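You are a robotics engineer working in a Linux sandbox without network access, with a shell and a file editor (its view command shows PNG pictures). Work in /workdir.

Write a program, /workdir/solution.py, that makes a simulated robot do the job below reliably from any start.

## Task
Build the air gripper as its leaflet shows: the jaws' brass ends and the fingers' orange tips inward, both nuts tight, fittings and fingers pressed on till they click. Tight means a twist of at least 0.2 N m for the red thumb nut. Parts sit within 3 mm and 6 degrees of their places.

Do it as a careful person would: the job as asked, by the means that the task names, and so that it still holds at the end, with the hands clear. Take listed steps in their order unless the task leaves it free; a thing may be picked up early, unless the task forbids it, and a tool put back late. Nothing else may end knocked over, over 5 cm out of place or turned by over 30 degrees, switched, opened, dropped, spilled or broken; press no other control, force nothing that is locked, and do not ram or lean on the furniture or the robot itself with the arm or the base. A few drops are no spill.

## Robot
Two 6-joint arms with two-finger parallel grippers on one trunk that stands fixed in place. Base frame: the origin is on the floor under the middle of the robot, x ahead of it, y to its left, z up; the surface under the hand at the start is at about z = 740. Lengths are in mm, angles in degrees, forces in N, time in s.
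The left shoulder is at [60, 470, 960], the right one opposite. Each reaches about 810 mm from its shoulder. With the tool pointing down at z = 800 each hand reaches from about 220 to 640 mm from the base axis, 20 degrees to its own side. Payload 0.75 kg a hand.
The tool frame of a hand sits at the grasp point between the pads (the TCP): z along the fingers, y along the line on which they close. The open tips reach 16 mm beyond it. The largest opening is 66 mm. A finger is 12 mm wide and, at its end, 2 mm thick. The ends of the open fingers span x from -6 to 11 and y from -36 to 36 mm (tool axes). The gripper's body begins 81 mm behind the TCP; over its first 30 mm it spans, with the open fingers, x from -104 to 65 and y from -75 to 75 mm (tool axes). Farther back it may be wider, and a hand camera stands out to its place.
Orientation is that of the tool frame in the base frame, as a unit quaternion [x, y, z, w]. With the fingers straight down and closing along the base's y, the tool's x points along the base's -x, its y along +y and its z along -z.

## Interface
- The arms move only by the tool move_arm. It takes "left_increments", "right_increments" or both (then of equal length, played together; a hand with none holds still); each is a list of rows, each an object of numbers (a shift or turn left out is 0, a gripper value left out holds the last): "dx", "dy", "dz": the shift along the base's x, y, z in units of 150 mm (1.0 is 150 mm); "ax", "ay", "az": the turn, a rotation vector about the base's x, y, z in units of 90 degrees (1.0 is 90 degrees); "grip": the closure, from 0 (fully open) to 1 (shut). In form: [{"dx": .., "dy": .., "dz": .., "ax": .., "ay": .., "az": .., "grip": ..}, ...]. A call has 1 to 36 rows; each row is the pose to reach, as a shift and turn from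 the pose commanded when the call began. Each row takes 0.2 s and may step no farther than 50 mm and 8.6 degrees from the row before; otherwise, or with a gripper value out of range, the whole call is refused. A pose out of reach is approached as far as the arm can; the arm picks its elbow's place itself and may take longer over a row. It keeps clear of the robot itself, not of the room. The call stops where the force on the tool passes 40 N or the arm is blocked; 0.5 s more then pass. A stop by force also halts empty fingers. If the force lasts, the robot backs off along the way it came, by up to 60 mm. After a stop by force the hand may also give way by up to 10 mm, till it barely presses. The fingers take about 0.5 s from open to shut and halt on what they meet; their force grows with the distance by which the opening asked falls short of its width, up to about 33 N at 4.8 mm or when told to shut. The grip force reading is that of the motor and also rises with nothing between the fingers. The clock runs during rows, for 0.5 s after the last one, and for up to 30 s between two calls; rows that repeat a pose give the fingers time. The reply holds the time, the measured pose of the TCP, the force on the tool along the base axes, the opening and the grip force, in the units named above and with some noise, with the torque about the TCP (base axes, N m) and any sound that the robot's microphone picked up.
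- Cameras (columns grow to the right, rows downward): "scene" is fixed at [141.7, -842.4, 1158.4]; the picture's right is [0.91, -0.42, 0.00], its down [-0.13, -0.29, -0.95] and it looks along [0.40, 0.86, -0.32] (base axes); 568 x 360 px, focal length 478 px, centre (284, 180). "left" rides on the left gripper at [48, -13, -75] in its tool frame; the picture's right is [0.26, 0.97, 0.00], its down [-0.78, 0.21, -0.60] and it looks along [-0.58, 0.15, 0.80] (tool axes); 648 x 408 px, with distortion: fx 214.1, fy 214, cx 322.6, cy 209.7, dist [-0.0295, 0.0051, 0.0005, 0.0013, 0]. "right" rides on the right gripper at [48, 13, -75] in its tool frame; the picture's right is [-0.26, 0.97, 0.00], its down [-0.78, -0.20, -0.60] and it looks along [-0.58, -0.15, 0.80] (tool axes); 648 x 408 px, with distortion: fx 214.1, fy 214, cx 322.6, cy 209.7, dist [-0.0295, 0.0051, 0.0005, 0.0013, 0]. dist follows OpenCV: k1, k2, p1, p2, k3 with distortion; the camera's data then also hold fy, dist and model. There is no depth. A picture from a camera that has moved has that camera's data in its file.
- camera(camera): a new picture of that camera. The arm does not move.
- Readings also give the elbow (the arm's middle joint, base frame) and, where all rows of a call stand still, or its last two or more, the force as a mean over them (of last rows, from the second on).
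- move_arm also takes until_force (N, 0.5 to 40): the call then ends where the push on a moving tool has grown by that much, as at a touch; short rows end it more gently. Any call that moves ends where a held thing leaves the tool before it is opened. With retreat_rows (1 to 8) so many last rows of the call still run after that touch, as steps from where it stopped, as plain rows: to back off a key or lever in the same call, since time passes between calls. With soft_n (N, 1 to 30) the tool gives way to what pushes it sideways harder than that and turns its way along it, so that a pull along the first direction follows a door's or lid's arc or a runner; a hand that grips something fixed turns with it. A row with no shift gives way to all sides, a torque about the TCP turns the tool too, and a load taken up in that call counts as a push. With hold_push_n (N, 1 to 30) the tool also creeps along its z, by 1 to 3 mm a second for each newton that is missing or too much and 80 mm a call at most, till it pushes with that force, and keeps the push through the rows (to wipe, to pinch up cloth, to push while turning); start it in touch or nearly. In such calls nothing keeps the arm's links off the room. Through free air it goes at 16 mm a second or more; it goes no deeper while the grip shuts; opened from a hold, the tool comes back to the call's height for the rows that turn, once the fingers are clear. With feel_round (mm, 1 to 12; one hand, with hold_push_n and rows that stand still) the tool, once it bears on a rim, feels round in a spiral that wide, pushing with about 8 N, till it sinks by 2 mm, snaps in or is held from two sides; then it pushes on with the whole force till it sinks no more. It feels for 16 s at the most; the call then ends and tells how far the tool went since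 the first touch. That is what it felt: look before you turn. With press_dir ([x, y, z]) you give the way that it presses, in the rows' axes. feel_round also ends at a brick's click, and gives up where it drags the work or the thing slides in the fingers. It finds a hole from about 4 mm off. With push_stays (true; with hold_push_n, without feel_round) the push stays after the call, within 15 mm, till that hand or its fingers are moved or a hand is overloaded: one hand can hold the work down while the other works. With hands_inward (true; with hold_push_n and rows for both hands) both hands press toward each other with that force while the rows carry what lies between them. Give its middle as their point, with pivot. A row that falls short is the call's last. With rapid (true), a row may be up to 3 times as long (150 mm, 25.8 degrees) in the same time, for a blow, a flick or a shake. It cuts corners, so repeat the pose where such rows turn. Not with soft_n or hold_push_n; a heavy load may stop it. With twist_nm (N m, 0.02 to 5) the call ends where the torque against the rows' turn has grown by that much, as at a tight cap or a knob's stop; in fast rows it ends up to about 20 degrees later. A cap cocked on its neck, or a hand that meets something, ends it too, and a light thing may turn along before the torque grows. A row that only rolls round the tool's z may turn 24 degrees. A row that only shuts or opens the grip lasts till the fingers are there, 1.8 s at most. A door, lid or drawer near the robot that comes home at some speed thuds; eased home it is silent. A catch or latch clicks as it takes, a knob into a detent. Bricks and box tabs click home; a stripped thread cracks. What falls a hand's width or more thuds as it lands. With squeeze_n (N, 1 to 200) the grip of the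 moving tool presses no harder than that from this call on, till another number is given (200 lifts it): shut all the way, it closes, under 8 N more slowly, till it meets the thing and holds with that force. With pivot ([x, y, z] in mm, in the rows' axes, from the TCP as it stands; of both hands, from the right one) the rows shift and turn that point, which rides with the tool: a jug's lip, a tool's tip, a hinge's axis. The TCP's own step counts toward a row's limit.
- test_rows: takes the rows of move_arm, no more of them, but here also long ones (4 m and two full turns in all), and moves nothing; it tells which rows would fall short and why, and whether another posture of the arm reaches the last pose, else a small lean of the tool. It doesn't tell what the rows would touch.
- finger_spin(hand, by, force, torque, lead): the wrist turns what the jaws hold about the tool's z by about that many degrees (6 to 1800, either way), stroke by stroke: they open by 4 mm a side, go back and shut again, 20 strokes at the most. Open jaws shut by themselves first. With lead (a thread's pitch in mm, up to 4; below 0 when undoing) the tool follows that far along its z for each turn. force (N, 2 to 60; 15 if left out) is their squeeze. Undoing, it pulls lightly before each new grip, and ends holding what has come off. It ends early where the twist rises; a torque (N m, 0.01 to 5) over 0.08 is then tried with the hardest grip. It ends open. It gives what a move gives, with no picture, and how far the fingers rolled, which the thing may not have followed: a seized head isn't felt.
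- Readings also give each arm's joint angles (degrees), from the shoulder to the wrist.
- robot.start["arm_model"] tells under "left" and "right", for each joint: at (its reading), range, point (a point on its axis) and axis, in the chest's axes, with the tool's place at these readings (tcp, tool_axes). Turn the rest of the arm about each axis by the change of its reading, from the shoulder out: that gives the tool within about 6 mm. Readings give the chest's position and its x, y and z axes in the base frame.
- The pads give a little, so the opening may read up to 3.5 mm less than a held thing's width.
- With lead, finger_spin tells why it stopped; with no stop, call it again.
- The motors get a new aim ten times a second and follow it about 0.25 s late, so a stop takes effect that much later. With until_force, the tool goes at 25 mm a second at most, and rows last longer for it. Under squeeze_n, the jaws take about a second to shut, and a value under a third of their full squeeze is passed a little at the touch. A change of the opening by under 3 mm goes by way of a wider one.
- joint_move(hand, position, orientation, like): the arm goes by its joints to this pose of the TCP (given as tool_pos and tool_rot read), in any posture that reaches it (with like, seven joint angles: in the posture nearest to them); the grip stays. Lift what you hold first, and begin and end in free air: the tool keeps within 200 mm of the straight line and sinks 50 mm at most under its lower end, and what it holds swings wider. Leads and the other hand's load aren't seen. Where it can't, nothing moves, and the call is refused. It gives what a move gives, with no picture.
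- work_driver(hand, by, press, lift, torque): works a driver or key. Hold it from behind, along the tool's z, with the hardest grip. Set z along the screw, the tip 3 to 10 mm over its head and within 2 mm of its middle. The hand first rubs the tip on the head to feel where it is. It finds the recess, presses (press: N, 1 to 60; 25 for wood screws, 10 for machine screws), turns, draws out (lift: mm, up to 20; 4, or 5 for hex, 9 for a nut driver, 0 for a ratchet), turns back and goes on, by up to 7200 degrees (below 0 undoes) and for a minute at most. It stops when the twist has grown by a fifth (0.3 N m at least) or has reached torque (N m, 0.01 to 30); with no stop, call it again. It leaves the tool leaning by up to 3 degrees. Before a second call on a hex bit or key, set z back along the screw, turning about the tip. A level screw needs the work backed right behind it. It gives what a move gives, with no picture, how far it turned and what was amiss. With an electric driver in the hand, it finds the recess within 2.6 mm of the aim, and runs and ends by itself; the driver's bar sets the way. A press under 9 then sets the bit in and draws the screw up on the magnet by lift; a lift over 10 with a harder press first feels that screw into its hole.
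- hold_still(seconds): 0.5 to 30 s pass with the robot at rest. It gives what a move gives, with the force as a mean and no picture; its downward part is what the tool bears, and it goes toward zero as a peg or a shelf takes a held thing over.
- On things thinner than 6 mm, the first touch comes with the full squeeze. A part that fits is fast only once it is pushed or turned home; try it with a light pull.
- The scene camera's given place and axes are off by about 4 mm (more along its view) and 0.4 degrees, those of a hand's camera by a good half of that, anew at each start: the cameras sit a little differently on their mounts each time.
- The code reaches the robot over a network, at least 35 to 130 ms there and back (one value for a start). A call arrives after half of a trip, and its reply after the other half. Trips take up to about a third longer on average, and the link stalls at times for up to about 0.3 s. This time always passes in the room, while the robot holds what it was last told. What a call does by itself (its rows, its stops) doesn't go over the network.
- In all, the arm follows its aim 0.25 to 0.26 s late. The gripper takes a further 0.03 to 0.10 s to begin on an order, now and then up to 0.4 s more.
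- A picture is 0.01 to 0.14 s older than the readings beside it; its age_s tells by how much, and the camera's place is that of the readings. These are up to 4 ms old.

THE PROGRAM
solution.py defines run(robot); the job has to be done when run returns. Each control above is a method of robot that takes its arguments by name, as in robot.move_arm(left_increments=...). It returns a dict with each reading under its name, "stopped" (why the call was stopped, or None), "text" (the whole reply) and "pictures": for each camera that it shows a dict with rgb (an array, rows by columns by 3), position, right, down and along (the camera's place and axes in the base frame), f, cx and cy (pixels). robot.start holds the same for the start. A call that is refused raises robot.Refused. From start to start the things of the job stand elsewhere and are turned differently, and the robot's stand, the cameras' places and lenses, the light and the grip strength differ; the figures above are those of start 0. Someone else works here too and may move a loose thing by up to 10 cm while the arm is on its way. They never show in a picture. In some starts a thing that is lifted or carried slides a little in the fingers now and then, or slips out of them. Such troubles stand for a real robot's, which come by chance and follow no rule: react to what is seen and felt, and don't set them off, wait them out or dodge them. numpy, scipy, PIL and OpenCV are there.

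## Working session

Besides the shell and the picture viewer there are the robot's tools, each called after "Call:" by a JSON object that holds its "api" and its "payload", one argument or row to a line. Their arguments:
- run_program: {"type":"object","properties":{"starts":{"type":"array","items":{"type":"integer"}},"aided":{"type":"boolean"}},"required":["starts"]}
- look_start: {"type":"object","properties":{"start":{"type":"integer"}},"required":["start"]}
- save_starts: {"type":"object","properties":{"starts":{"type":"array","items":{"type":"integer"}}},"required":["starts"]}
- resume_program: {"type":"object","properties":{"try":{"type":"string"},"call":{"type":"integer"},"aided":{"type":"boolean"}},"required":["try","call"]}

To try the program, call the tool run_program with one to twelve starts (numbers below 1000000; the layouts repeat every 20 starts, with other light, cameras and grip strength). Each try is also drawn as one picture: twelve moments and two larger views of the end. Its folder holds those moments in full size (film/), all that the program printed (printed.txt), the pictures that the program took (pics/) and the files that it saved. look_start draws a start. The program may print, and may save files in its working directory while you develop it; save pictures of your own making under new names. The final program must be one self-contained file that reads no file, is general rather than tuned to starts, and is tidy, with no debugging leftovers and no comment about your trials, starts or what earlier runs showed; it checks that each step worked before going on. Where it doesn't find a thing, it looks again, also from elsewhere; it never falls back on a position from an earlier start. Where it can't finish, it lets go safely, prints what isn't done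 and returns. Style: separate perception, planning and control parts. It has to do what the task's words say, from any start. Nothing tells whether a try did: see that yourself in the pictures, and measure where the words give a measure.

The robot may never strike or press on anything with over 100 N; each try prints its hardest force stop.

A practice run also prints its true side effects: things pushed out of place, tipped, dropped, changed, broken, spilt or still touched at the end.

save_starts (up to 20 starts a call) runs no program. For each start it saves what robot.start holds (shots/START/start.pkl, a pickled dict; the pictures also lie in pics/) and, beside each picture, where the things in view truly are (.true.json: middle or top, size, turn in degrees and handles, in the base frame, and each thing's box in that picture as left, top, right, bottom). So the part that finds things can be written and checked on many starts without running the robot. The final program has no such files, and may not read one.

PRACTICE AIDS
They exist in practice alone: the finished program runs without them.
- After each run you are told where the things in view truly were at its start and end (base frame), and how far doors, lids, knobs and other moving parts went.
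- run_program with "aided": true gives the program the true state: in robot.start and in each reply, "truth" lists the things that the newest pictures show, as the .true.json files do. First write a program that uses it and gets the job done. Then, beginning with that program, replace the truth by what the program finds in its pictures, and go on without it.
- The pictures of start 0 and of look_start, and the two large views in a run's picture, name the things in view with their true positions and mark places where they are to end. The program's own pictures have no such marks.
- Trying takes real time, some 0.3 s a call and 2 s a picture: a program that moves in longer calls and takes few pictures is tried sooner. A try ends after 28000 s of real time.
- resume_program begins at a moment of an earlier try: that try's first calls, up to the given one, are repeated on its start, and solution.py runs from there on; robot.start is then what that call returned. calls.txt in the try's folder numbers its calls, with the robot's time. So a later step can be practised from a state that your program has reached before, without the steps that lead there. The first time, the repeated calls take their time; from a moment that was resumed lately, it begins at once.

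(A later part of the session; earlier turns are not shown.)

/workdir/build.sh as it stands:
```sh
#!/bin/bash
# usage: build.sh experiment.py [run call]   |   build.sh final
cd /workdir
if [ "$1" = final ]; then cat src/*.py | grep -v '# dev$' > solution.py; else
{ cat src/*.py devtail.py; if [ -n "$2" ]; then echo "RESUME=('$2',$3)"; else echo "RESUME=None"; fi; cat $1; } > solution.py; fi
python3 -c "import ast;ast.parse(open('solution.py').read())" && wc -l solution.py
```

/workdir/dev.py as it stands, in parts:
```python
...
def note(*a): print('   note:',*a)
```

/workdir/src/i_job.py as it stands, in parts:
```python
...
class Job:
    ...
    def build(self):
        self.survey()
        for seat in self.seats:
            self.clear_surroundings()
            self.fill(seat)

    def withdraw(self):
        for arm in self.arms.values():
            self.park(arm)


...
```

Call:
{"api": "run_program", "payload": {
  "starts": [400,401,402,403,404,405,407,409,413,415,416,419]
}}

```text
start 400: the program ran to its end; ended at 1063 s after 583 calls; force stops 0; side effects: none; picture: runs/028_start400/film.png
truly, at the start (base frame, mm): gripper piston middle [534.0, 123.0, 773.0], turned 113.0 degrees; jaw guide middle [401.0, -202.0, 748.0], turned -78.0 degrees; blue cover plate middle [494.0, -328.0, 754.0], turned -81.0 degrees; sliding jaw middle [615.0, -205.0, 755.0], turned 96.0 degrees; yellow sensor middle [402.0, 127.0, 766.0], turned 113.0 degrees; sliding jaw middle [562.0, -351.0, 755.0], turned -63.0 degrees; yellow sensor middle [458.0, 150.0, 766.0], turned 113.0 degrees; gripper finger middle [637.0, -275.0, 766.0], turned -85.0 degrees; air fitting middle [424.0, 76.0, 761.0], turned 113.0 degrees; red thumb nut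 middle [445.0, 26.0, 769.0], turned 113.0 degrees; gripper finger middle [650.0, -369.0, 766.0], turned 85.0 degrees; air fitting middle [479.0, 100.0, 761.0], turned 113.0 degrees; red thumb nut middle [500.0, 49.0, 769.0], turned 113.0 degrees; plate rest middle [494.0, -328.0, 746.0], turned -81.0 degrees; kit board middle [479.0, 100.0, 752.0], turned -67.0 degrees; steel shaft middle [480.0, -531.0, 760.0], turned -90.0 degrees
truly, at the end (base frame, mm): gripper piston middle [525.0, -121.0, 795.0], turned 57.0 degrees; jaw guide middle [524.0, -120.0, 806.0], turned -90.0 degrees; blue cover plate middle [525.0, -119.0, 816.0], turned -90.0 degrees; yellow sensor middle [525.0, -202.0, 788.0], turned 120.0 degrees; sliding jaw middle [525.0, -101.0, 817.0], turned 89.0 degrees; gripper finger middle [524.0, -139.0, 846.0], turned -90.0 degrees; air fitting middle [482.0, -95.0, 787.0], turned 90.0 degrees; red thumb nut middle [525.0, -174.0, 832.0], turned 58.0 degrees; gripper finger middle [525.0, -104.0, 846.0], turned 89.0 degrees; air fitting middle [482.0, -145.0, 787.0], turned 44.0 degrees; red thumb nut middle [525.0, -66.0, 832.0], turned 91.0 degrees; plate rest middle [495.0, -328.0, 746.0], turned -81.0 degrees; steel shaft middle [480.0, -531.0, 760.0], turned -90.0 degrees; steel shaft middle [480.0, -563.0, 760.0], turned -90.0 degrees; kit board middle [478.0, 100.0, 752.0], turned -68.0 degrees; steel shaft middle [480.0, -595.0, 760.0], turned -90.0 degrees
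Trying again: stopped in row 13 (right hand): the held thing left the tool; the commanded pose is now the measured one.
Starting over with the cover: the fingers don't hold the part.
Trying again: stopped in row 17 (right hand): the held thing left the tool; the commanded pose is now the measured one.
Starting over with the cover: the fingers don't hold the part.
The gripper is built.

start 401: the program ran to its end; ended at 1118 s after 618 calls; force stops 0; side effects: none; picture: runs/028_start401/film.png
truly, at the start (base frame, mm): gripper piston middle [487.0, 112.0, 773.0], turned 88.0 degrees; jaw guide middle [395.0, -315.0, 748.0], turned -56.0 degrees; blue cover plate middle [535.0, -372.0, 754.0], turned -84.0 degrees; sliding jaw middle [624.0, -133.0, 755.0], turned 93.0 degrees; yellow sensor middle [369.0, 171.0, 766.0], turned 88.0 degrees; sliding jaw middle [604.0, -301.0, 755.0], turned -66.0 degrees; yellow sensor middle [429.0, 169.0, 766.0], turned 88.0 degrees; gripper finger middle [677.0, -223.0, 766.0], turned -88.0 degrees; air fitting middle [367.0, 116.0, 761.0], turned 88.0 degrees; red thumb nut middle [366.0, 61.0, 769.0], turned 88.0 degrees; gripper finger middle [743.0, -336.0, 766.0], turned 94.0 degrees; air fitting middle [427.0, 114.0, 761.0], turned 88.0 degrees; red thumb nut middle [425.0, 59.0, 769.0], turned 88.0 degrees; kit board middle [427.0, 114.0, 752.0], turned -92.0 degrees; plate rest middle [535.0, -372.0, 746.0], turned -84.0 degrees
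truly, at the end (base frame, mm): gripper piston middle [525.0, -120.0, 795.0], turned 58.0 degrees; jaw guide middle [526.0, -120.0, 806.0], turned 90.0 degrees; blue cover plate middle [525.0, -120.0, 816.0], turned -90.0 degrees; sliding jaw middle [525.0, -101.0, 817.0], turned 90.0 degrees; sliding jaw middle [525.0, -141.0, 817.0], turned -90.0 degrees; yellow sensor middle [525.0, -202.0, 788.0], turned 90.0 degrees; gripper finger middle [525.0, -104.0, 846.0], turned 89.0 degrees; air fitting middle [482.0, -95.0, 787.0], turned 76.0 degrees; red thumb nut middle [525.0, -174.0, 832.0], turned 25.0 degrees; gripper finger middle [525.0, -138.0, 846.0], turned -91.0 degrees; air fitting middle [482.0, -145.0, 787.0], turned 71.0 degrees; red thumb nut middle [525.0, -66.0, 832.0], turned 52.0 degrees; plate rest middle [536.0, -372.0, 746.0], turned -84.0 degrees; steel shaft middle [480.0, -531.0, 760.0], turned -90.0 degrees; kit board middle [428.0, 111.0, 752.0], turned -92.0 degrees; steel shaft middle [480.0, -563.0, 760.0], turned -90.0 degrees
Trying again: the fitting catches on its way in.
Trying again: the fitting catches on its way in.
Trying again: the fitting catches on its way in.
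Starting over with the fitting: the fitting isn't where it was.
Trying again: the cover catches on its way in.
The gripper is built.

start 402: the program ran to its end; ended at 902 s after 513 calls; force stops 0; side effects: none; picture: runs/028_start402/film.png
truly, at the start (base frame, mm): gripper piston middle [487.0, 100.0, 773.0], turned 123.0 degrees; jaw guide middle [377.0, -335.0, 748.0], turned -122.0 degrees; blue cover plate middle [524.0, -309.0, 754.0], turned -86.0 degrees; sliding jaw middle [656.0, -170.0, 755.0], turned 105.0 degrees; yellow sensor middle [357.0, 80.0, 766.0], turned 123.0 degrees; sliding jaw middle [600.0, -383.0, 755.0], turned -123.0 degrees; yellow sensor middle [407.0, 113.0, 766.0], turned 123.0 degrees; gripper finger middle [602.0, -258.0, 766.0], turned -104.0 degrees; air fitting middle [387.0, 34.0, 761.0], turned 123.0 degrees; red thumb nut middle [417.0, -12.0, 769.0], turned 123.0 degrees; gripper finger middle [554.0, -412.0, 766.0], turned 99.0 degrees; air fitting middle [437.0, 67.0, 761.0], turned 123.0 degrees; red thumb nut middle [467.0, 21.0, 769.0], turned 123.0 degrees; kit board middle [437.0, 67.0, 752.0], turned -57.0 degrees; plate rest middle [524.0, -309.0, 746.0], turned -86.0 degrees
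truly, at the end (base frame, mm): gripper piston middle [525.0, -120.0, 795.0], turned 83.0 degrees; jaw guide middle [524.0, -120.0, 806.0], turned -90.0 degrees; blue cover plate middle [525.0, -119.0, 816.0], turned -90.0 degrees; sliding jaw middle [525.0, -99.0, 817.0], turned 89.0 degrees; yellow sensor middle [525.0, -202.0, 788.0], turned 146.0 degrees; gripper finger middle [525.0, -138.0, 846.0], turned -90.0 degrees; air fitting middle [482.0, -95.0, 787.0], turned 72.0 degrees; red thumb nut middle [525.0, -174.0, 832.0], turned 72.0 degrees; gripper finger middle [525.0, -102.0, 846.0], turned 89.0 degrees; air fitting middle [482.0, -145.0, 787.0], turned 104.0 degrees; red thumb nut middle [525.0, -66.0, 832.0], turned 83.0 degrees; plate rest middle [523.0, -309.0, 746.0], turned -85.0 degrees; steel shaft middle [480.0, -531.0, 760.0], turned -90.0 degrees; steel shaft middle [480.0, -563.0, 760.0], turned -90.0 degrees; kit board middle [437.0, 66.0, 752.0], turned -56.0 degrees; steel shaft middle [480.0, -595.0, 760.0], turned -90.0 degrees
Starting over with the jaw: the jaw isn't where it was.
Trying again: the part doesn't get down to the mat.
Trying again: the piston catches on its way in.
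Trying again: stopped in row 12 (right hand): the held thing left the tool; the commanded pose is now the measured one.
Starting over with the guide: the fingers don't hold the part.
The gripper is built.

start 403: the program ran to its end; ended at 951 s after 543 calls; force stops 0; side effects: none; picture: runs/028_start403/film.png
truly, at the start (base frame, mm): gripper piston middle [476.0, 114.0, 773.0], turned 86.0 degrees; jaw guide middle [378.0, -220.0, 748.0], turned -76.0 degrees; blue cover plate middle [538.0, -309.0, 754.0], turned -72.0 degrees; sliding jaw middle [673.0, -152.0, 755.0], turned 119.0 degrees; yellow sensor middle [361.0, 178.0, 766.0], turned 86.0 degrees; sliding jaw middle [609.0, -236.0, 755.0], turned -76.0 degrees; yellow sensor middle [421.0, 174.0, 766.0], turned 86.0 degrees; gripper finger middle [659.0, -252.0, 766.0], turned -96.0 degrees; air fitting middle [356.0, 123.0, 761.0], turned 86.0 degrees; red thumb nut middle [352.0, 69.0, 769.0], turned 86.0 degrees; gripper finger middle [677.0, -332.0, 766.0], turned 92.0 degrees; air fitting middle [416.0, 119.0, 761.0], turned 86.0 degrees; red thumb nut middle [412.0, 64.0, 769.0], turned 86.0 degrees; kit board middle [416.0, 119.0, 752.0], turned -94.0 degrees; plate rest middle [538.0, -309.0, 746.0], turned -72.0 degrees
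truly, at the end (base frame, mm): gripper piston middle [525.0, -120.0, 795.0], turned 43.0 degrees; jaw guide middle [525.0, -120.0, 806.0], turned -90.0 degrees; blue cover plate middle [525.0, -120.0, 816.0], turned -90.0 degrees; yellow sensor middle [525.0, -202.0, 788.0], turned 76.0 degrees; gripper finger middle [524.0, -139.0, 846.0], turned -89.0 degrees; air fitting middle [482.0, -95.0, 787.0], turned 44.0 degrees; red thumb nut middle [525.0, -174.0, 832.0], turned 26.0 degrees; gripper finger middle [524.0, -104.0, 846.0], turned 89.0 degrees; air fitting middle [482.0, -145.0, 787.0], turned 47.0 degrees; red thumb nut middle [525.0, -66.0, 832.0], turned 37.0 degrees; plate rest middle [538.0, -309.0, 746.0], turned -73.0 degrees; steel shaft middle [480.0, -531.0, 760.0], turned -90.0 degrees; kit board middle [417.0, 121.0, 752.0], turned -94.0 degrees; steel shaft middle [480.0, -563.0, 760.0], turned -90.0 degrees; steel shaft middle [480.0, -595.0, 760.0], turned -90.0 degrees; shaft cradle middle [480.0, -595.0, 749.0], turned -90.0 degrees
The gripper is built.

start 404: the program ran to its end; ended at 871 s after 478 calls; force stops 0; side effects: none; picture: runs/028_start404/film.png
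truly, at the start (base frame, mm): gripper piston middle [453.0, 67.0, 773.0], turned 128.0 degrees; jaw guide middle [348.0, -252.0, 748.0], turned -66.0 degrees; blue cover plate middle [543.0, -308.0, 754.0], turned -99.0 degrees; sliding jaw middle [613.0, -234.0, 755.0], turned 91.0 degrees; yellow sensor middle [324.0, 36.0, 766.0], turned 128.0 degrees; sliding jaw middle [619.0, -288.0, 755.0], turned -112.0 degrees; yellow sensor middle [372.0, 73.0, 766.0], turned 128.0 degrees; gripper finger middle [666.0, -157.0, 766.0], turned -105.0 degrees; air fitting middle [358.0, -7.0, 761.0], turned 128.0 degrees; red thumb nut middle [392.0, -50.0, 769.0], turned 128.0 degrees; gripper finger middle [619.0, -392.0, 766.0], turned 117.0 degrees; air fitting middle [406.0, 30.0, 761.0], turned 128.0 degrees; red thumb nut middle [439.0, -13.0, 769.0], turned 128.0 degrees; kit board middle [406.0, 30.0, 752.0], turned -52.0 degrees; plate rest middle [543.0, -308.0, 746.0], turned -99.0 degrees; steel shaft middle [480.0, -531.0, 760.0], turned -90.0 degrees
truly, at the end (base frame, mm): gripper piston middle [525.0, -120.0, 795.0], turned 89.0 degrees; jaw guide middle [525.0, -120.0, 806.0], turned -90.0 degrees; blue cover plate middle [525.0, -120.0, 816.0], turned -90.0 degrees; sliding jaw middle [525.0, -101.0, 817.0], turned 90.0 degrees; yellow sensor middle [525.0, -202.0, 788.0], turned 135.0 degrees; yellow sensor middle [525.0, -38.0, 788.0], turned 150.0 degrees; gripper finger middle [525.0, -138.0, 846.0], turned -91.0 degrees; air fitting middle [482.0, -95.0, 787.0], turned 90.0 degrees; red thumb nut middle [525.0, -174.0, 832.0], turned 71.0 degrees; gripper finger middle [525.0, -103.0, 846.0], turned 90.0 degrees; air fitting middle [482.0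, -145.0, 787.0], turned 91.0 degrees; red thumb nut middle [525.0, -66.0, 832.0], turned 86.0 degrees; plate rest middle [544.0, -308.0, 746.0], turned -99.0 degrees; steel shaft middle [480.0, -531.0, 760.0], turned -90.0 degrees; steel shaft middle [480.0, -563.0, 760.0], turned -90.0 degrees; steel shaft middle [480.0, -595.0, 760.0], turned -90.0 degrees
The gripper is built.

start 405: the program ran to its end; ended at 1011 s after 579 calls; force stops 0; side effects: none; picture: runs/028_start405/film.png
truly, at the start (base frame, mm): gripper piston middle [584.0, 118.0, 773.0], turned 70.0 degrees; jaw guide middle [349.0, -275.0, 748.0], turned -110.0 degrees; blue cover plate middle [462.0, -316.0, 754.0], turned -90.0 degrees; sliding jaw middle [586.0, -297.0, 755.0], turned 96.0 degrees; yellow sensor middle [491.0, 211.0, 766.0], turned 70.0 degrees; sliding jaw middle [608.0, -372.0, 755.0], turned -122.0 degrees; yellow sensor middle [547.0, 190.0, 766.0], turned 70.0 degrees; gripper finger middle [649.0, -207.0, 766.0], turned -97.0 degrees; air fitting middle [472.0, 160.0, 761.0], turned 70.0 degrees; red thumb nut middle [453.0, 108.0, 769.0], turned 70.0 degrees; gripper finger middle [674.0, -288.0, 766.0], turned 74.0 degrees; air fitting middle [528.0, 139.0, 761.0], turned 70.0 degrees; red thumb nut middle [509.0, 87.0, 769.0], turned 70.0 degrees; kit board middle [528.0, 139.0, 752.0], turned -110.0 degrees; plate rest middle [462.0, -316.0, 746.0], turned -90.0 degrees
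truly, at the end (base frame, mm): jaw guide middle [524.0, -120.0, 806.0], turned -90.0 degrees; blue cover plate middle [525.0, -120.0, 816.0], turned -90.0 degrees; sliding jaw middle [524.0, -101.0, 817.0], turned 90.0 degrees; yellow sensor middle [525.0, -202.0, 788.0], turned 60.0 degrees; gripper finger middle [524.0, -137.0, 846.0], turned -90.0 degrees; air fitting middle [482.0, -145.0, 787.0], turned 0.0 degrees; red thumb nut middle [525.0, -174.0, 832.0], turned -15.0 degrees; gripper finger middle [524.0, -104.0, 846.0], turned 90.0 degrees; air fitting middle [482.0, -95.0, 787.0], turned 0.0 degrees; red thumb nut middle [525.0, -66.0, 832.0], turned 0.0 degrees; plate rest middle [461.0, -317.0, 746.0], turned -90.0 degrees; steel shaft middle [480.0, -531.0, 760.0], turned -90.0 degrees; steel shaft middle [480.0, -563.0, 760.0], turned -90.0 degrees; steel shaft middle [480.0, -595.0, 760.0], turned -90.0 degrees; shaft cradle middle [480.0, -595.0, 749.0], turned -90.0 degrees; kit board middle [529.0, 139.0, 752.0], turned -111.0 degrees
Trying again: the piston catches on its way in.
The gripper is built.

start 407: the program ran to its end; ended at 990 s after 570 calls; force stops 0; side effects: none; picture: runs/028_start407/film.png
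truly, at the start (base frame, mm): gripper piston middle [507.0, 141.0, 773.0], turned 111.0 degrees; jaw guide middle [383.0, -273.0, 748.0], turned -85.0 degrees; blue cover plate middle [508.0, -317.0, 754.0], turned -65.0 degrees; sliding jaw middle [619.0, -198.0, 755.0], turned 82.0 degrees; yellow sensor middle [375.0, 150.0, 766.0], turned 111.0 degrees; sliding jaw middle [657.0, -204.0, 755.0], turned -121.0 degrees; yellow sensor middle [431.0, 171.0, 766.0], turned 111.0 degrees; gripper finger middle [654.0, -150.0, 766.0], turned -77.0 degrees; air fitting middle [394.0, 99.0, 761.0], turned 111.0 degrees; red thumb nut middle [414.0, 47.0, 769.0], turned 111.0 degrees; gripper finger middle [683.0, -259.0, 766.0], turned 84.0 degrees; air fitting middle [451.0, 120.0, 761.0], turned 111.0 degrees; red thumb nut middle [470.0, 69.0, 769.0], turned 111.0 degrees; steel shaft middle [480.0, -659.0, 760.0], turned -90.0 degrees; steel shaft middle [480.0, -627.0, 760.0], turned -90.0 degrees; steel shaft middle [480.0, -595.0, 760.0], turned -90.0 degrees
truly, at the end (base frame, mm): gripper piston middle [525.0, -121.0, 795.0], turned 58.0 degrees; jaw guide middle [524.0, -120.0, 806.0], turned -90.0 degrees; blue cover plate middle [524.0, -120.0, 816.0], turned 90.0 degrees; sliding jaw middle [524.0, -100.0, 817.0], turned 90.0 degrees; yellow sensor middle [525.0, -202.0, 788.0], turned 106.0 degrees; yellow sensor middle [525.0, -38.0, 788.0], turned 104.0 degrees; gripper finger middle [524.0, -103.0, 846.0], turned 90.0 degrees; air fitting middle [482.0, -95.0, 787.0], turned 74.0 degrees; red thumb nut middle [525.0, -174.0, 832.0], turned 56.0 degrees; gripper finger middle [524.0, -138.0, 846.0], turned -90.0 degrees; air fitting middle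 [482.0, -145.0, 787.0], turned 46.0 degrees; red thumb nut middle [525.0, -66.0, 832.0], turned 69.0 degrees; plate rest middle [507.0, -317.0, 746.0], turned -65.0 degrees; steel shaft middle [480.0, -531.0, 760.0], turned -90.0 degrees; kit board middle [449.0, 118.0, 752.0], turned -69.0 degrees; steel shaft middle [480.0, -563.0, 760.0], turned -90.0 degrees
The gripper is built.

start 409: the program ran to its end; ended at 1011 s after 550 calls; force stops 0; side effects: none; picture: runs/028_start409/film.png
truly, at the start (base frame, mm): gripper piston middle [569.0, 101.0, 773.0], turned 83.0 degrees; jaw guide middle [367.0, -245.0, 748.0], turned -75.0 degrees; blue cover plate middle [508.0, -365.0, 754.0], turned -78.0 degrees; sliding jaw middle [683.0, -170.0, 755.0], turned 106.0 degrees; yellow sensor middle [457.0, 171.0, 766.0], turned 83.0 degrees; sliding jaw middle [590.0, -339.0, 755.0], turned -80.0 degrees; yellow sensor middle [516.0, 163.0, 766.0], turned 83.0 degrees; gripper finger middle [619.0, -131.0, 766.0], turned -79.0 degrees; air fitting middle [450.0, 116.0, 761.0], turned 83.0 degrees; red thumb nut middle [443.0, 62.0, 769.0], turned 83.0 degrees; gripper finger middle [571.0, -268.0, 766.0], turned 95.0 degrees; air fitting middle [509.0, 109.0, 761.0], turned 83.0 degrees; red thumb nut middle [503.0, 54.0, 769.0], turned 83.0 degrees; kit board middle [509.0, 109.0, 752.0], turned -97.0 degrees; plate rest middle [508.0, -365.0, 746.0], turned -78.0 degrees
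truly, at the end (base frame, mm): jaw guide middle [524.0, -120.0, 806.0], turned -90.0 degrees; blue cover plate middle [525.0, -120.0, 816.0], turned -90.0 degrees; yellow sensor middle [525.0, -202.0, 788.0], turned 75.0 degrees; gripper finger middle [524.0, -139.0, 846.0], turned -91.0 degrees; air fitting middle [482.0, -95.0, 787.0], turned 16.0 degrees; red thumb nut middle [525.0, -174.0, 832.0], turned 27.0 degrees; gripper finger middle [524.0, -104.0, 846.0], turned 88.0 degrees; air fitting middle [482.0, -145.0, 787.0], turned 16.0 degrees; red thumb nut middle [525.0, -66.0, 832.0], turned 9.0 degrees; plate rest middle [508.0, -365.0, 746.0], turned -78.0 degrees; steel shaft middle [480.0, -531.0, 760.0], turned -90.0 degrees; steel shaft middle [480.0, -563.0, 760.0], turned -90.0 degrees; steel shaft middle [480.0, -595.0, 760.0], turned -90.0 degrees; shaft cradle middle [480.0, -595.0, 749.0], turned -90.0 degrees; kit board middle [510.0, 110.0, 752.0], turned -98.0 degrees; steel shaft middle [480.0, -627.0, 760.0], turned -90.0 degrees
Starting over with the piston: the piston isn't where it was.
The gripper is built.

start 413: the program ran to its end; ended at 1111 s after 622 calls; force stops 0; side effects: none; picture: runs/028_start413/film.png
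truly, at the start (base frame, mm): gripper piston middle [491.0, 95.0, 773.0], turned 105.0 degrees; jaw guide middle [387.0, -245.0, 748.0], turned -103.0 degrees; blue cover plate middle [536.0, -352.0, 754.0], turned -92.0 degrees; sliding jaw middle [609.0, -263.0, 755.0], turned 86.0 degrees; yellow sensor middle [361.0, 118.0, 766.0], turned 105.0 degrees; sliding jaw middle [620.0, -367.0, 755.0], turned -99.0 degrees; yellow sensor middle [419.0, 133.0, 766.0], turned 105.0 degrees; gripper finger middle [630.0, -186.0, 766.0], turned -93.0 degrees; air fitting middle [375.0, 64.0, 761.0], turned 105.0 degrees; red thumb nut middle [389.0, 11.0, 769.0], turned 105.0 degrees; gripper finger middle [650.0, -257.0, 766.0], turned 117.0 degrees; air fitting middle [433.0, 79.0, 761.0], turned 105.0 degrees; red thumb nut middle [447.0, 26.0, 769.0], turned 105.0 degrees; kit board middle [433.0, 79.0, 752.0], turned -75.0 degrees
truly, at the end (base frame, mm): gripper piston middle [525.0, -120.0, 795.0], turned 57.0 degrees; jaw guide middle [526.0, -120.0, 806.0], turned -90.0 degrees; blue cover plate middle [526.0, -120.0, 816.0], turned -90.0 degrees; sliding jaw middle [526.0, -100.0, 817.0], turned 89.0 degrees; yellow sensor middle [525.0, -38.0, 788.0], turned 134.0 degrees; sliding jaw middle [525.0, -141.0, 817.0], turned -90.0 degrees; yellow sensor middle [525.0, -202.0, 788.0], turned 107.0 degrees; gripper finger middle [525.0, -138.0, 846.0], turned -90.0 degrees; air fitting middle [482.0, -95.0, 787.0], turned 75.0 degrees; red thumb nut middle [525.0, -174.0, 832.0], turned 43.0 degrees; gripper finger middle [526.0, -103.0, 846.0], turned 89.0 degrees; air fitting middle [482.0, -145.0, 787.0], turned 47.0 degrees; red thumb nut middle [525.0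, -66.0, 832.0], turned 82.0 degrees; plate rest middle [535.0, -352.0, 746.0], turned -92.0 degrees; steel shaft middle [480.0, -531.0, 760.0], turned -90.0 degrees; steel shaft middle [480.0, -563.0, 760.0], turned -90.0 degrees
Trying again: the sensor catches on its way in.
Trying again: stopped in row 9 (right hand): the held thing left the tool; the commanded pose is now the measured one.
Starting over with the finger: the fingers don't hold the part.
Trying again: the finger catches on its way in.
The gripper is built.

start 415: the program ran to its end; ended at 877 s after 518 calls; force stops 0; side effects: none; picture: runs/028_start415/film.png
truly, at the start (base frame, mm): gripper piston middle [485.0, 120.0, 773.0], turned 92.0 degrees; jaw guide middle [424.0, -345.0, 748.0], turned -84.0 degrees; blue cover plate middle [526.0, -351.0, 754.0], turned -93.0 degrees; sliding jaw middle [609.0, -257.0, 755.0], turned 133.0 degrees; yellow sensor middle [363.0, 171.0, 766.0], turned 92.0 degrees; sliding jaw middle [634.0, -372.0, 755.0], turned -51.0 degrees; yellow sensor middle [423.0, 173.0, 766.0], turned 92.0 degrees; gripper finger middle [628.0, -175.0, 766.0], turned -91.0 degrees; air fitting middle [365.0, 116.0, 761.0], turned 92.0 degrees; red thumb nut middle [366.0, 61.0, 769.0], turned 92.0 degrees; gripper finger middle [586.0, -413.0, 766.0], turned 85.0 degrees; air fitting middle [425.0, 118.0, 761.0], turned 92.0 degrees; red thumb nut middle [426.0, 63.0, 769.0], turned 92.0 degrees; kit board middle [425.0, 118.0, 752.0], turned -88.0 degrees
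truly, at the end (base frame, mm): gripper piston middle [525.0, -120.0, 795.0], turned 44.0 degrees; jaw guide middle [524.0, -120.0, 806.0], turned -90.0 degrees; blue cover plate middle [525.0, -120.0, 816.0], turned -90.0 degrees; sliding jaw middle [525.0, -142.0, 817.0], turned -90.0 degrees; yellow sensor middle [525.0, -202.0, 788.0], turned 90.0 degrees; gripper finger middle [525.0, -139.0, 846.0], turned -90.0 degrees; air fitting middle [482.0, -95.0, 787.0], turned 61.0 degrees; red thumb nut middle [525.0, -174.0, 832.0], turned 24.0 degrees; gripper finger middle [525.0, -103.0, 846.0], turned 90.0 degrees; air fitting middle [482.0, -145.0, 787.0], turned 28.0 degrees; red thumb nut middle [525.0, -66.0, 832.0], turned 39.0 degrees; plate rest middle [525.0, -351.0, 746.0], turned -93.0 degrees; steel shaft middle [480.0, -531.0, 760.0], turned -90.0 degrees; kit board middle [423.0, 118.0, 752.0], turned -87.0 degrees; steel shaft middle [480.0, -563.0, 760.0], turned -90.0 degrees; steel shaft middle [480.0, -595.0, 760.0], turned -90.0 degrees
The gripper is built.

start 416: the program ran to its end; ended at 1018 s after 558 calls; force stops 0; side effects: none; picture: runs/028_start416/film.png
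truly, at the start (base frame, mm): gripper piston middle [572.0, 97.0, 773.0], turned 74.0 degrees; jaw guide middle [416.0, -199.0, 748.0], turned -83.0 degrees; blue cover plate middle [524.0, -306.0, 754.0], turned -100.0 degrees; sliding jaw middle [627.0, -132.0, 755.0], turned 62.0 degrees; yellow sensor middle [473.0, 184.0, 766.0], turned 74.0 degrees; sliding jaw middle [634.0, -337.0, 755.0], turned -60.0 degrees; yellow sensor middle [530.0, 167.0, 766.0], turned 74.0 degrees; gripper finger middle [640.0, -276.0, 766.0], turned -89.0 degrees; air fitting middle [457.0, 131.0, 761.0], turned 74.0 degrees; red thumb nut middle [442.0, 79.0, 769.0], turned 74.0 degrees; gripper finger middle [620.0, -399.0, 766.0], turned 103.0 degrees; air fitting middle [515.0, 114.0, 761.0], turned 74.0 degrees; red thumb nut middle [499.0, 62.0, 769.0], turned 74.0 degrees; kit board middle [515.0, 114.0, 752.0], turned -106.0 degrees; plate rest middle [524.0, -306.0, 746.0], turned -100.0 degrees
truly, at the end (base frame, mm): jaw guide middle [525.0, -120.0, 806.0], turned -90.0 degrees; blue cover plate middle [525.0, -120.0, 816.0], turned -90.0 degrees; yellow sensor middle [525.0, -202.0, 788.0], turned 58.0 degrees; gripper finger middle [525.0, -138.0, 846.0], turned -90.0 degrees; air fitting middle [482.0, -95.0, 787.0], turned 19.0 degrees; red thumb nut middle [525.0, -174.0, 832.0], turned 10.0 degrees; gripper finger middle [524.0, -104.0, 846.0], turned 90.0 degrees; air fitting middle [482.0, -145.0, 787.0], turned 2.0 degrees; red thumb nut middle [525.0, -66.0, 832.0], turned 12.0 degrees; plate rest middle [524.0, -306.0, 746.0], turned -100.0 degrees; steel shaft middle [480.0, -531.0, 760.0], turned -90.0 degrees; steel shaft middle [480.0, -563.0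, 760.0], turned -90.0 degrees; steel shaft middle [480.0, -595.0, 760.0], turned -90.0 degrees; shaft cradle middle [480.0, -595.0, 749.0], turned -90.0 degrees; kit board middle [515.0, 116.0, 752.0], turned -107.0 degrees; steel shaft middle [480.0, -627.0, 760.0], turned -90.0 degrees
The gripper is built.

start 419: the program ran to its end; ended at 979 s after 551 calls; force stops 0; side effects: none; picture: runs/028_start419/film.png
truly, at the start (base frame, mm): gripper piston middle [488.0, 95.0, 773.0], turned 67.0 degrees; jaw guide middle [317.0, -199.0, 748.0], turned -48.0 degrees; blue cover plate middle [492.0, -370.0, 754.0], turned -88.0 degrees; sliding jaw middle [531.0, -242.0, 755.0], turned 80.0 degrees; yellow sensor middle [399.0, 193.0, 766.0], turned 67.0 degrees; sliding jaw middle [748.0, -267.0, 755.0], turned -102.0 degrees; yellow sensor middle [454.0, 170.0, 766.0], turned 67.0 degrees; gripper finger middle [570.0, -279.0, 766.0], turned -81.0 degrees; air fitting middle [377.0, 143.0, 761.0], turned 67.0 degrees; red thumb nut middle [356.0, 92.0, 769.0], turned 67.0 degrees; gripper finger middle [579.0, -376.0, 766.0], turned 105.0 degrees; air fitting middle [432.0, 119.0, 761.0], turned 67.0 degrees; red thumb nut middle [411.0, 68.0, 769.0], turned 67.0 degrees; kit board middle [432.0, 119.0, 752.0], turned -113.0 degrees; plate rest middle [492.0, -370.0, 746.0], turned -88.0 degrees
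truly, at the end (base frame, mm): gripper piston middle [525.0, -120.0, 795.0], turned 15.0 degrees; jaw guide middle [524.0, -120.0, 806.0], turned -90.0 degrees; blue cover plate middle [525.0, -120.0, 816.0], turned -90.0 degrees; sliding jaw middle [525.0, -99.0, 817.0], turned 90.0 degrees; yellow sensor middle [525.0, -202.0, 788.0], turned 60.0 degrees; yellow sensor middle [525.0, -38.0, 788.0], turned 60.0 degrees; gripper finger middle [524.0, -139.0, 846.0], turned -90.0 degrees; air fitting middle [482.0, -145.0, 787.0], turned 15.0 degrees; red thumb nut middle [525.0, -174.0, 832.0], turned 0.0 degrees; gripper finger middle [525.0, -102.0, 846.0], turned 89.0 degrees; air fitting middle [482.0, -95.0, 787.0], turned 0.0 degrees; red thumb nut middle [525.0, -66.0, 832.0], turned 29.0 degrees; plate rest middle [491.0, -369.0, 746.0], turned -88.0 degrees; steel shaft middle [480.0, -531.0, 760.0], turned -90.0 degrees; kit board middle [431.0, 118.0, 752.0], turned -113.0 degrees; steel shaft middle [480.0, -563.0, 760.0], turned -90.0 degrees
Starting over with the jaw: the jaw isn't where it was.
The gripper is built.
```

View /workdir/runs/028_start400/film.png

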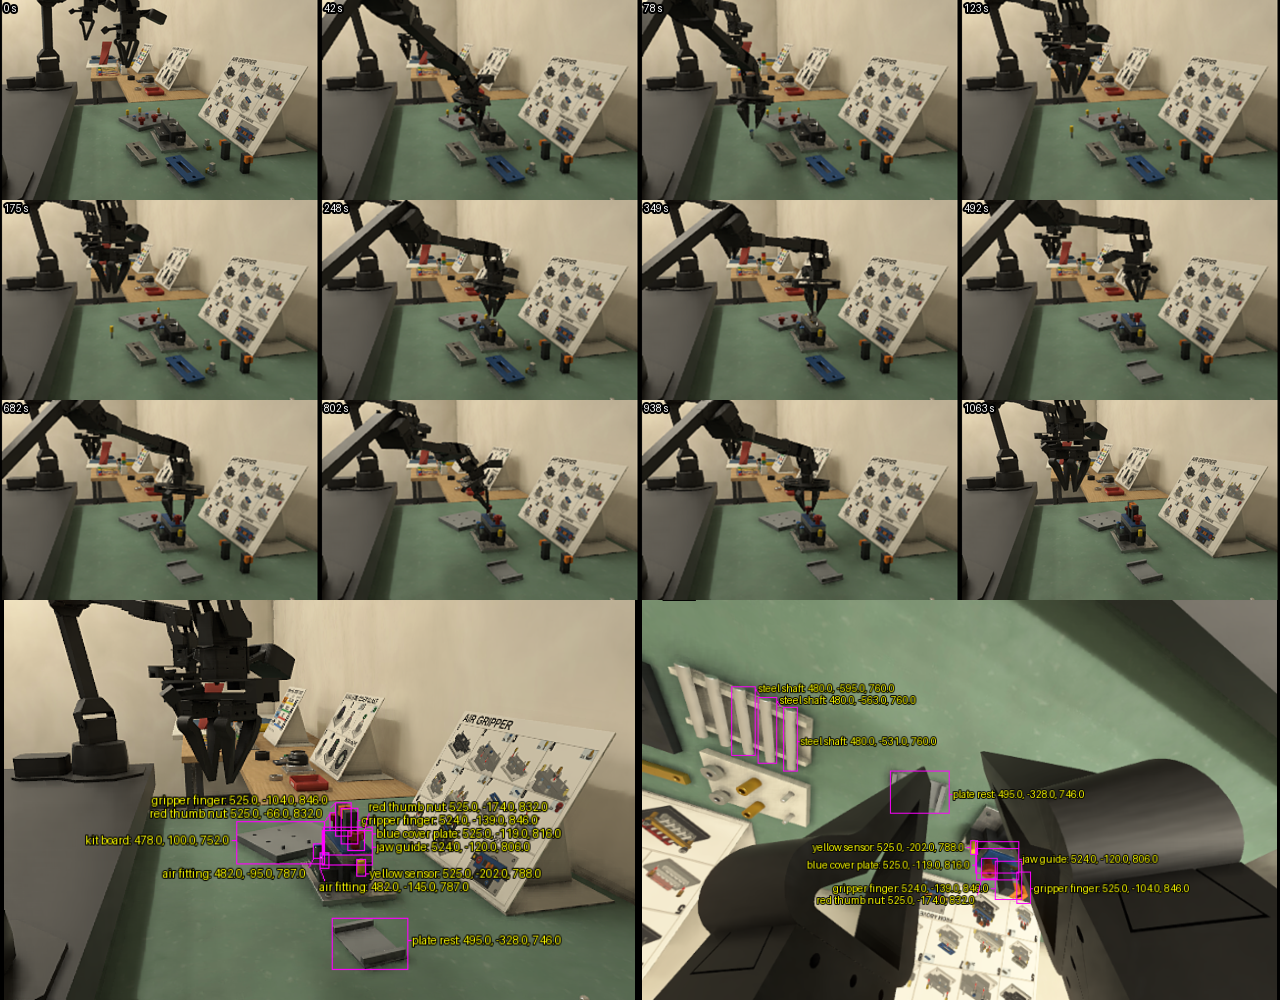

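```bash
cd /workdir; ls runs/028_start401 runs/028_start401/film; head -c 1500 runs/028_start401/calls.txt; grep -il "crack\|thud" runs/028_*/*.txt; df -h /workdir | tail -1
```

```text
runs/028_start401:
calls.txt
film
film.png
pics
printed.txt
solution.py

runs/028_start401/film:
00_0s.png
01_41s.png
02_77s.png
03_134s.png
04_192s.png
05_268s.png
06_370s.png
07_507s.png
08_678s.png
09_842s.png
10_989s.png
11_1118s.png
1 3.4 s move_arm
2 5.5 s move_arm
3 5.6 s camera
4 9.5 s move_arm
5 12.5 s move_arm
6 12.6 s camera
7 17.0 s move_arm
8 17.1 s camera
9 20.8 s move_arm
10 20.9 s camera
11 25.6 s move_arm
12 25.7 s camera
13 30.5 s move_arm
14 30.6 s camera
15 35.4 s move_arm
16 35.5 s camera
17 37.0 s move_arm
18 38.7 s move_arm
19 39.7 s move_arm
20 41.1 s move_arm
21 47.7 s move_arm
22 47.8 s camera
23 51.0 s move_arm
24 52.0 s move_arm
25 53.4 s move_arm
26 59.0 s move_arm
27 59.1 s camera
28 60.5 s move_arm
29 62.3 s move_arm
30 63.3 s move_arm
31 64.8 s move_arm
32 64.9 s camera
33 68.7 s move_arm
34 68.8 s camera
35 70.8 s move_arm
36 70.9 s camera
37 72.1 s move_arm
38 73.3 s move_arm
39 74.3 s move_arm
40 75.3 s move_arm
41 76.5 s move_arm
42 77.4 s move_arm
43 78.5 s move_arm
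44 79.9 s move_arm
45 80.0 s camera
46 83.9 s move_arm
47 86.9 s move_arm
48 87.0 s camera
49 88.5 s move_arm
50 90.3 s move_arm
51 91.3 s move_arm
52 92.8 s move_arm
53 96.2 s move_arm
54 96.4 s camera
55 98.0 s move_arm
56 99.5 s move_arm
57 100.9 s move_arm
58 104.8 s move_arm
59 108.0 s move_arm
60 108.1 s camera
61 109.4 s move_arm
62 111.0 s move_arm
63 112.0 s move_arm
64 113.5 s move_arm
65 113.6 s camera
66 117.3 s move_arm
67 117.4 s camera
68 118.9 s move_arm
69 119.0 s camera
70 120.3 s move_arm
71 121.6 s move_arm
72 125.4 s move_arm
73 126.4 s move_arm
74 127.5 s move_arm
75 127.6 s camera
76 128.9 s move_arm
77 130.1 s move_arm
78 134.0 s move_arm
79 135.0 s move_arm
80 136.0 s move_arm
81 136.1 /dev/vda        252G  3.7G   78G   5% /
```

```bash
cd /workdir; cat > ex.py <<'E'
def _experiment(job, plan):
    try:
        job.build()
    except (Unfinished, Setback, job.robot.Refused) as trouble:
        note('NOT FINISHED', repr(trouble)); print('NOT FINISHED', trouble)
    job.withdraw()
    print('undone', [seat.name for seat in job.seats if not seat.done])
E
./build.sh ex.py; cp -r src old/src_028
```

```text
2442 solution.py
```

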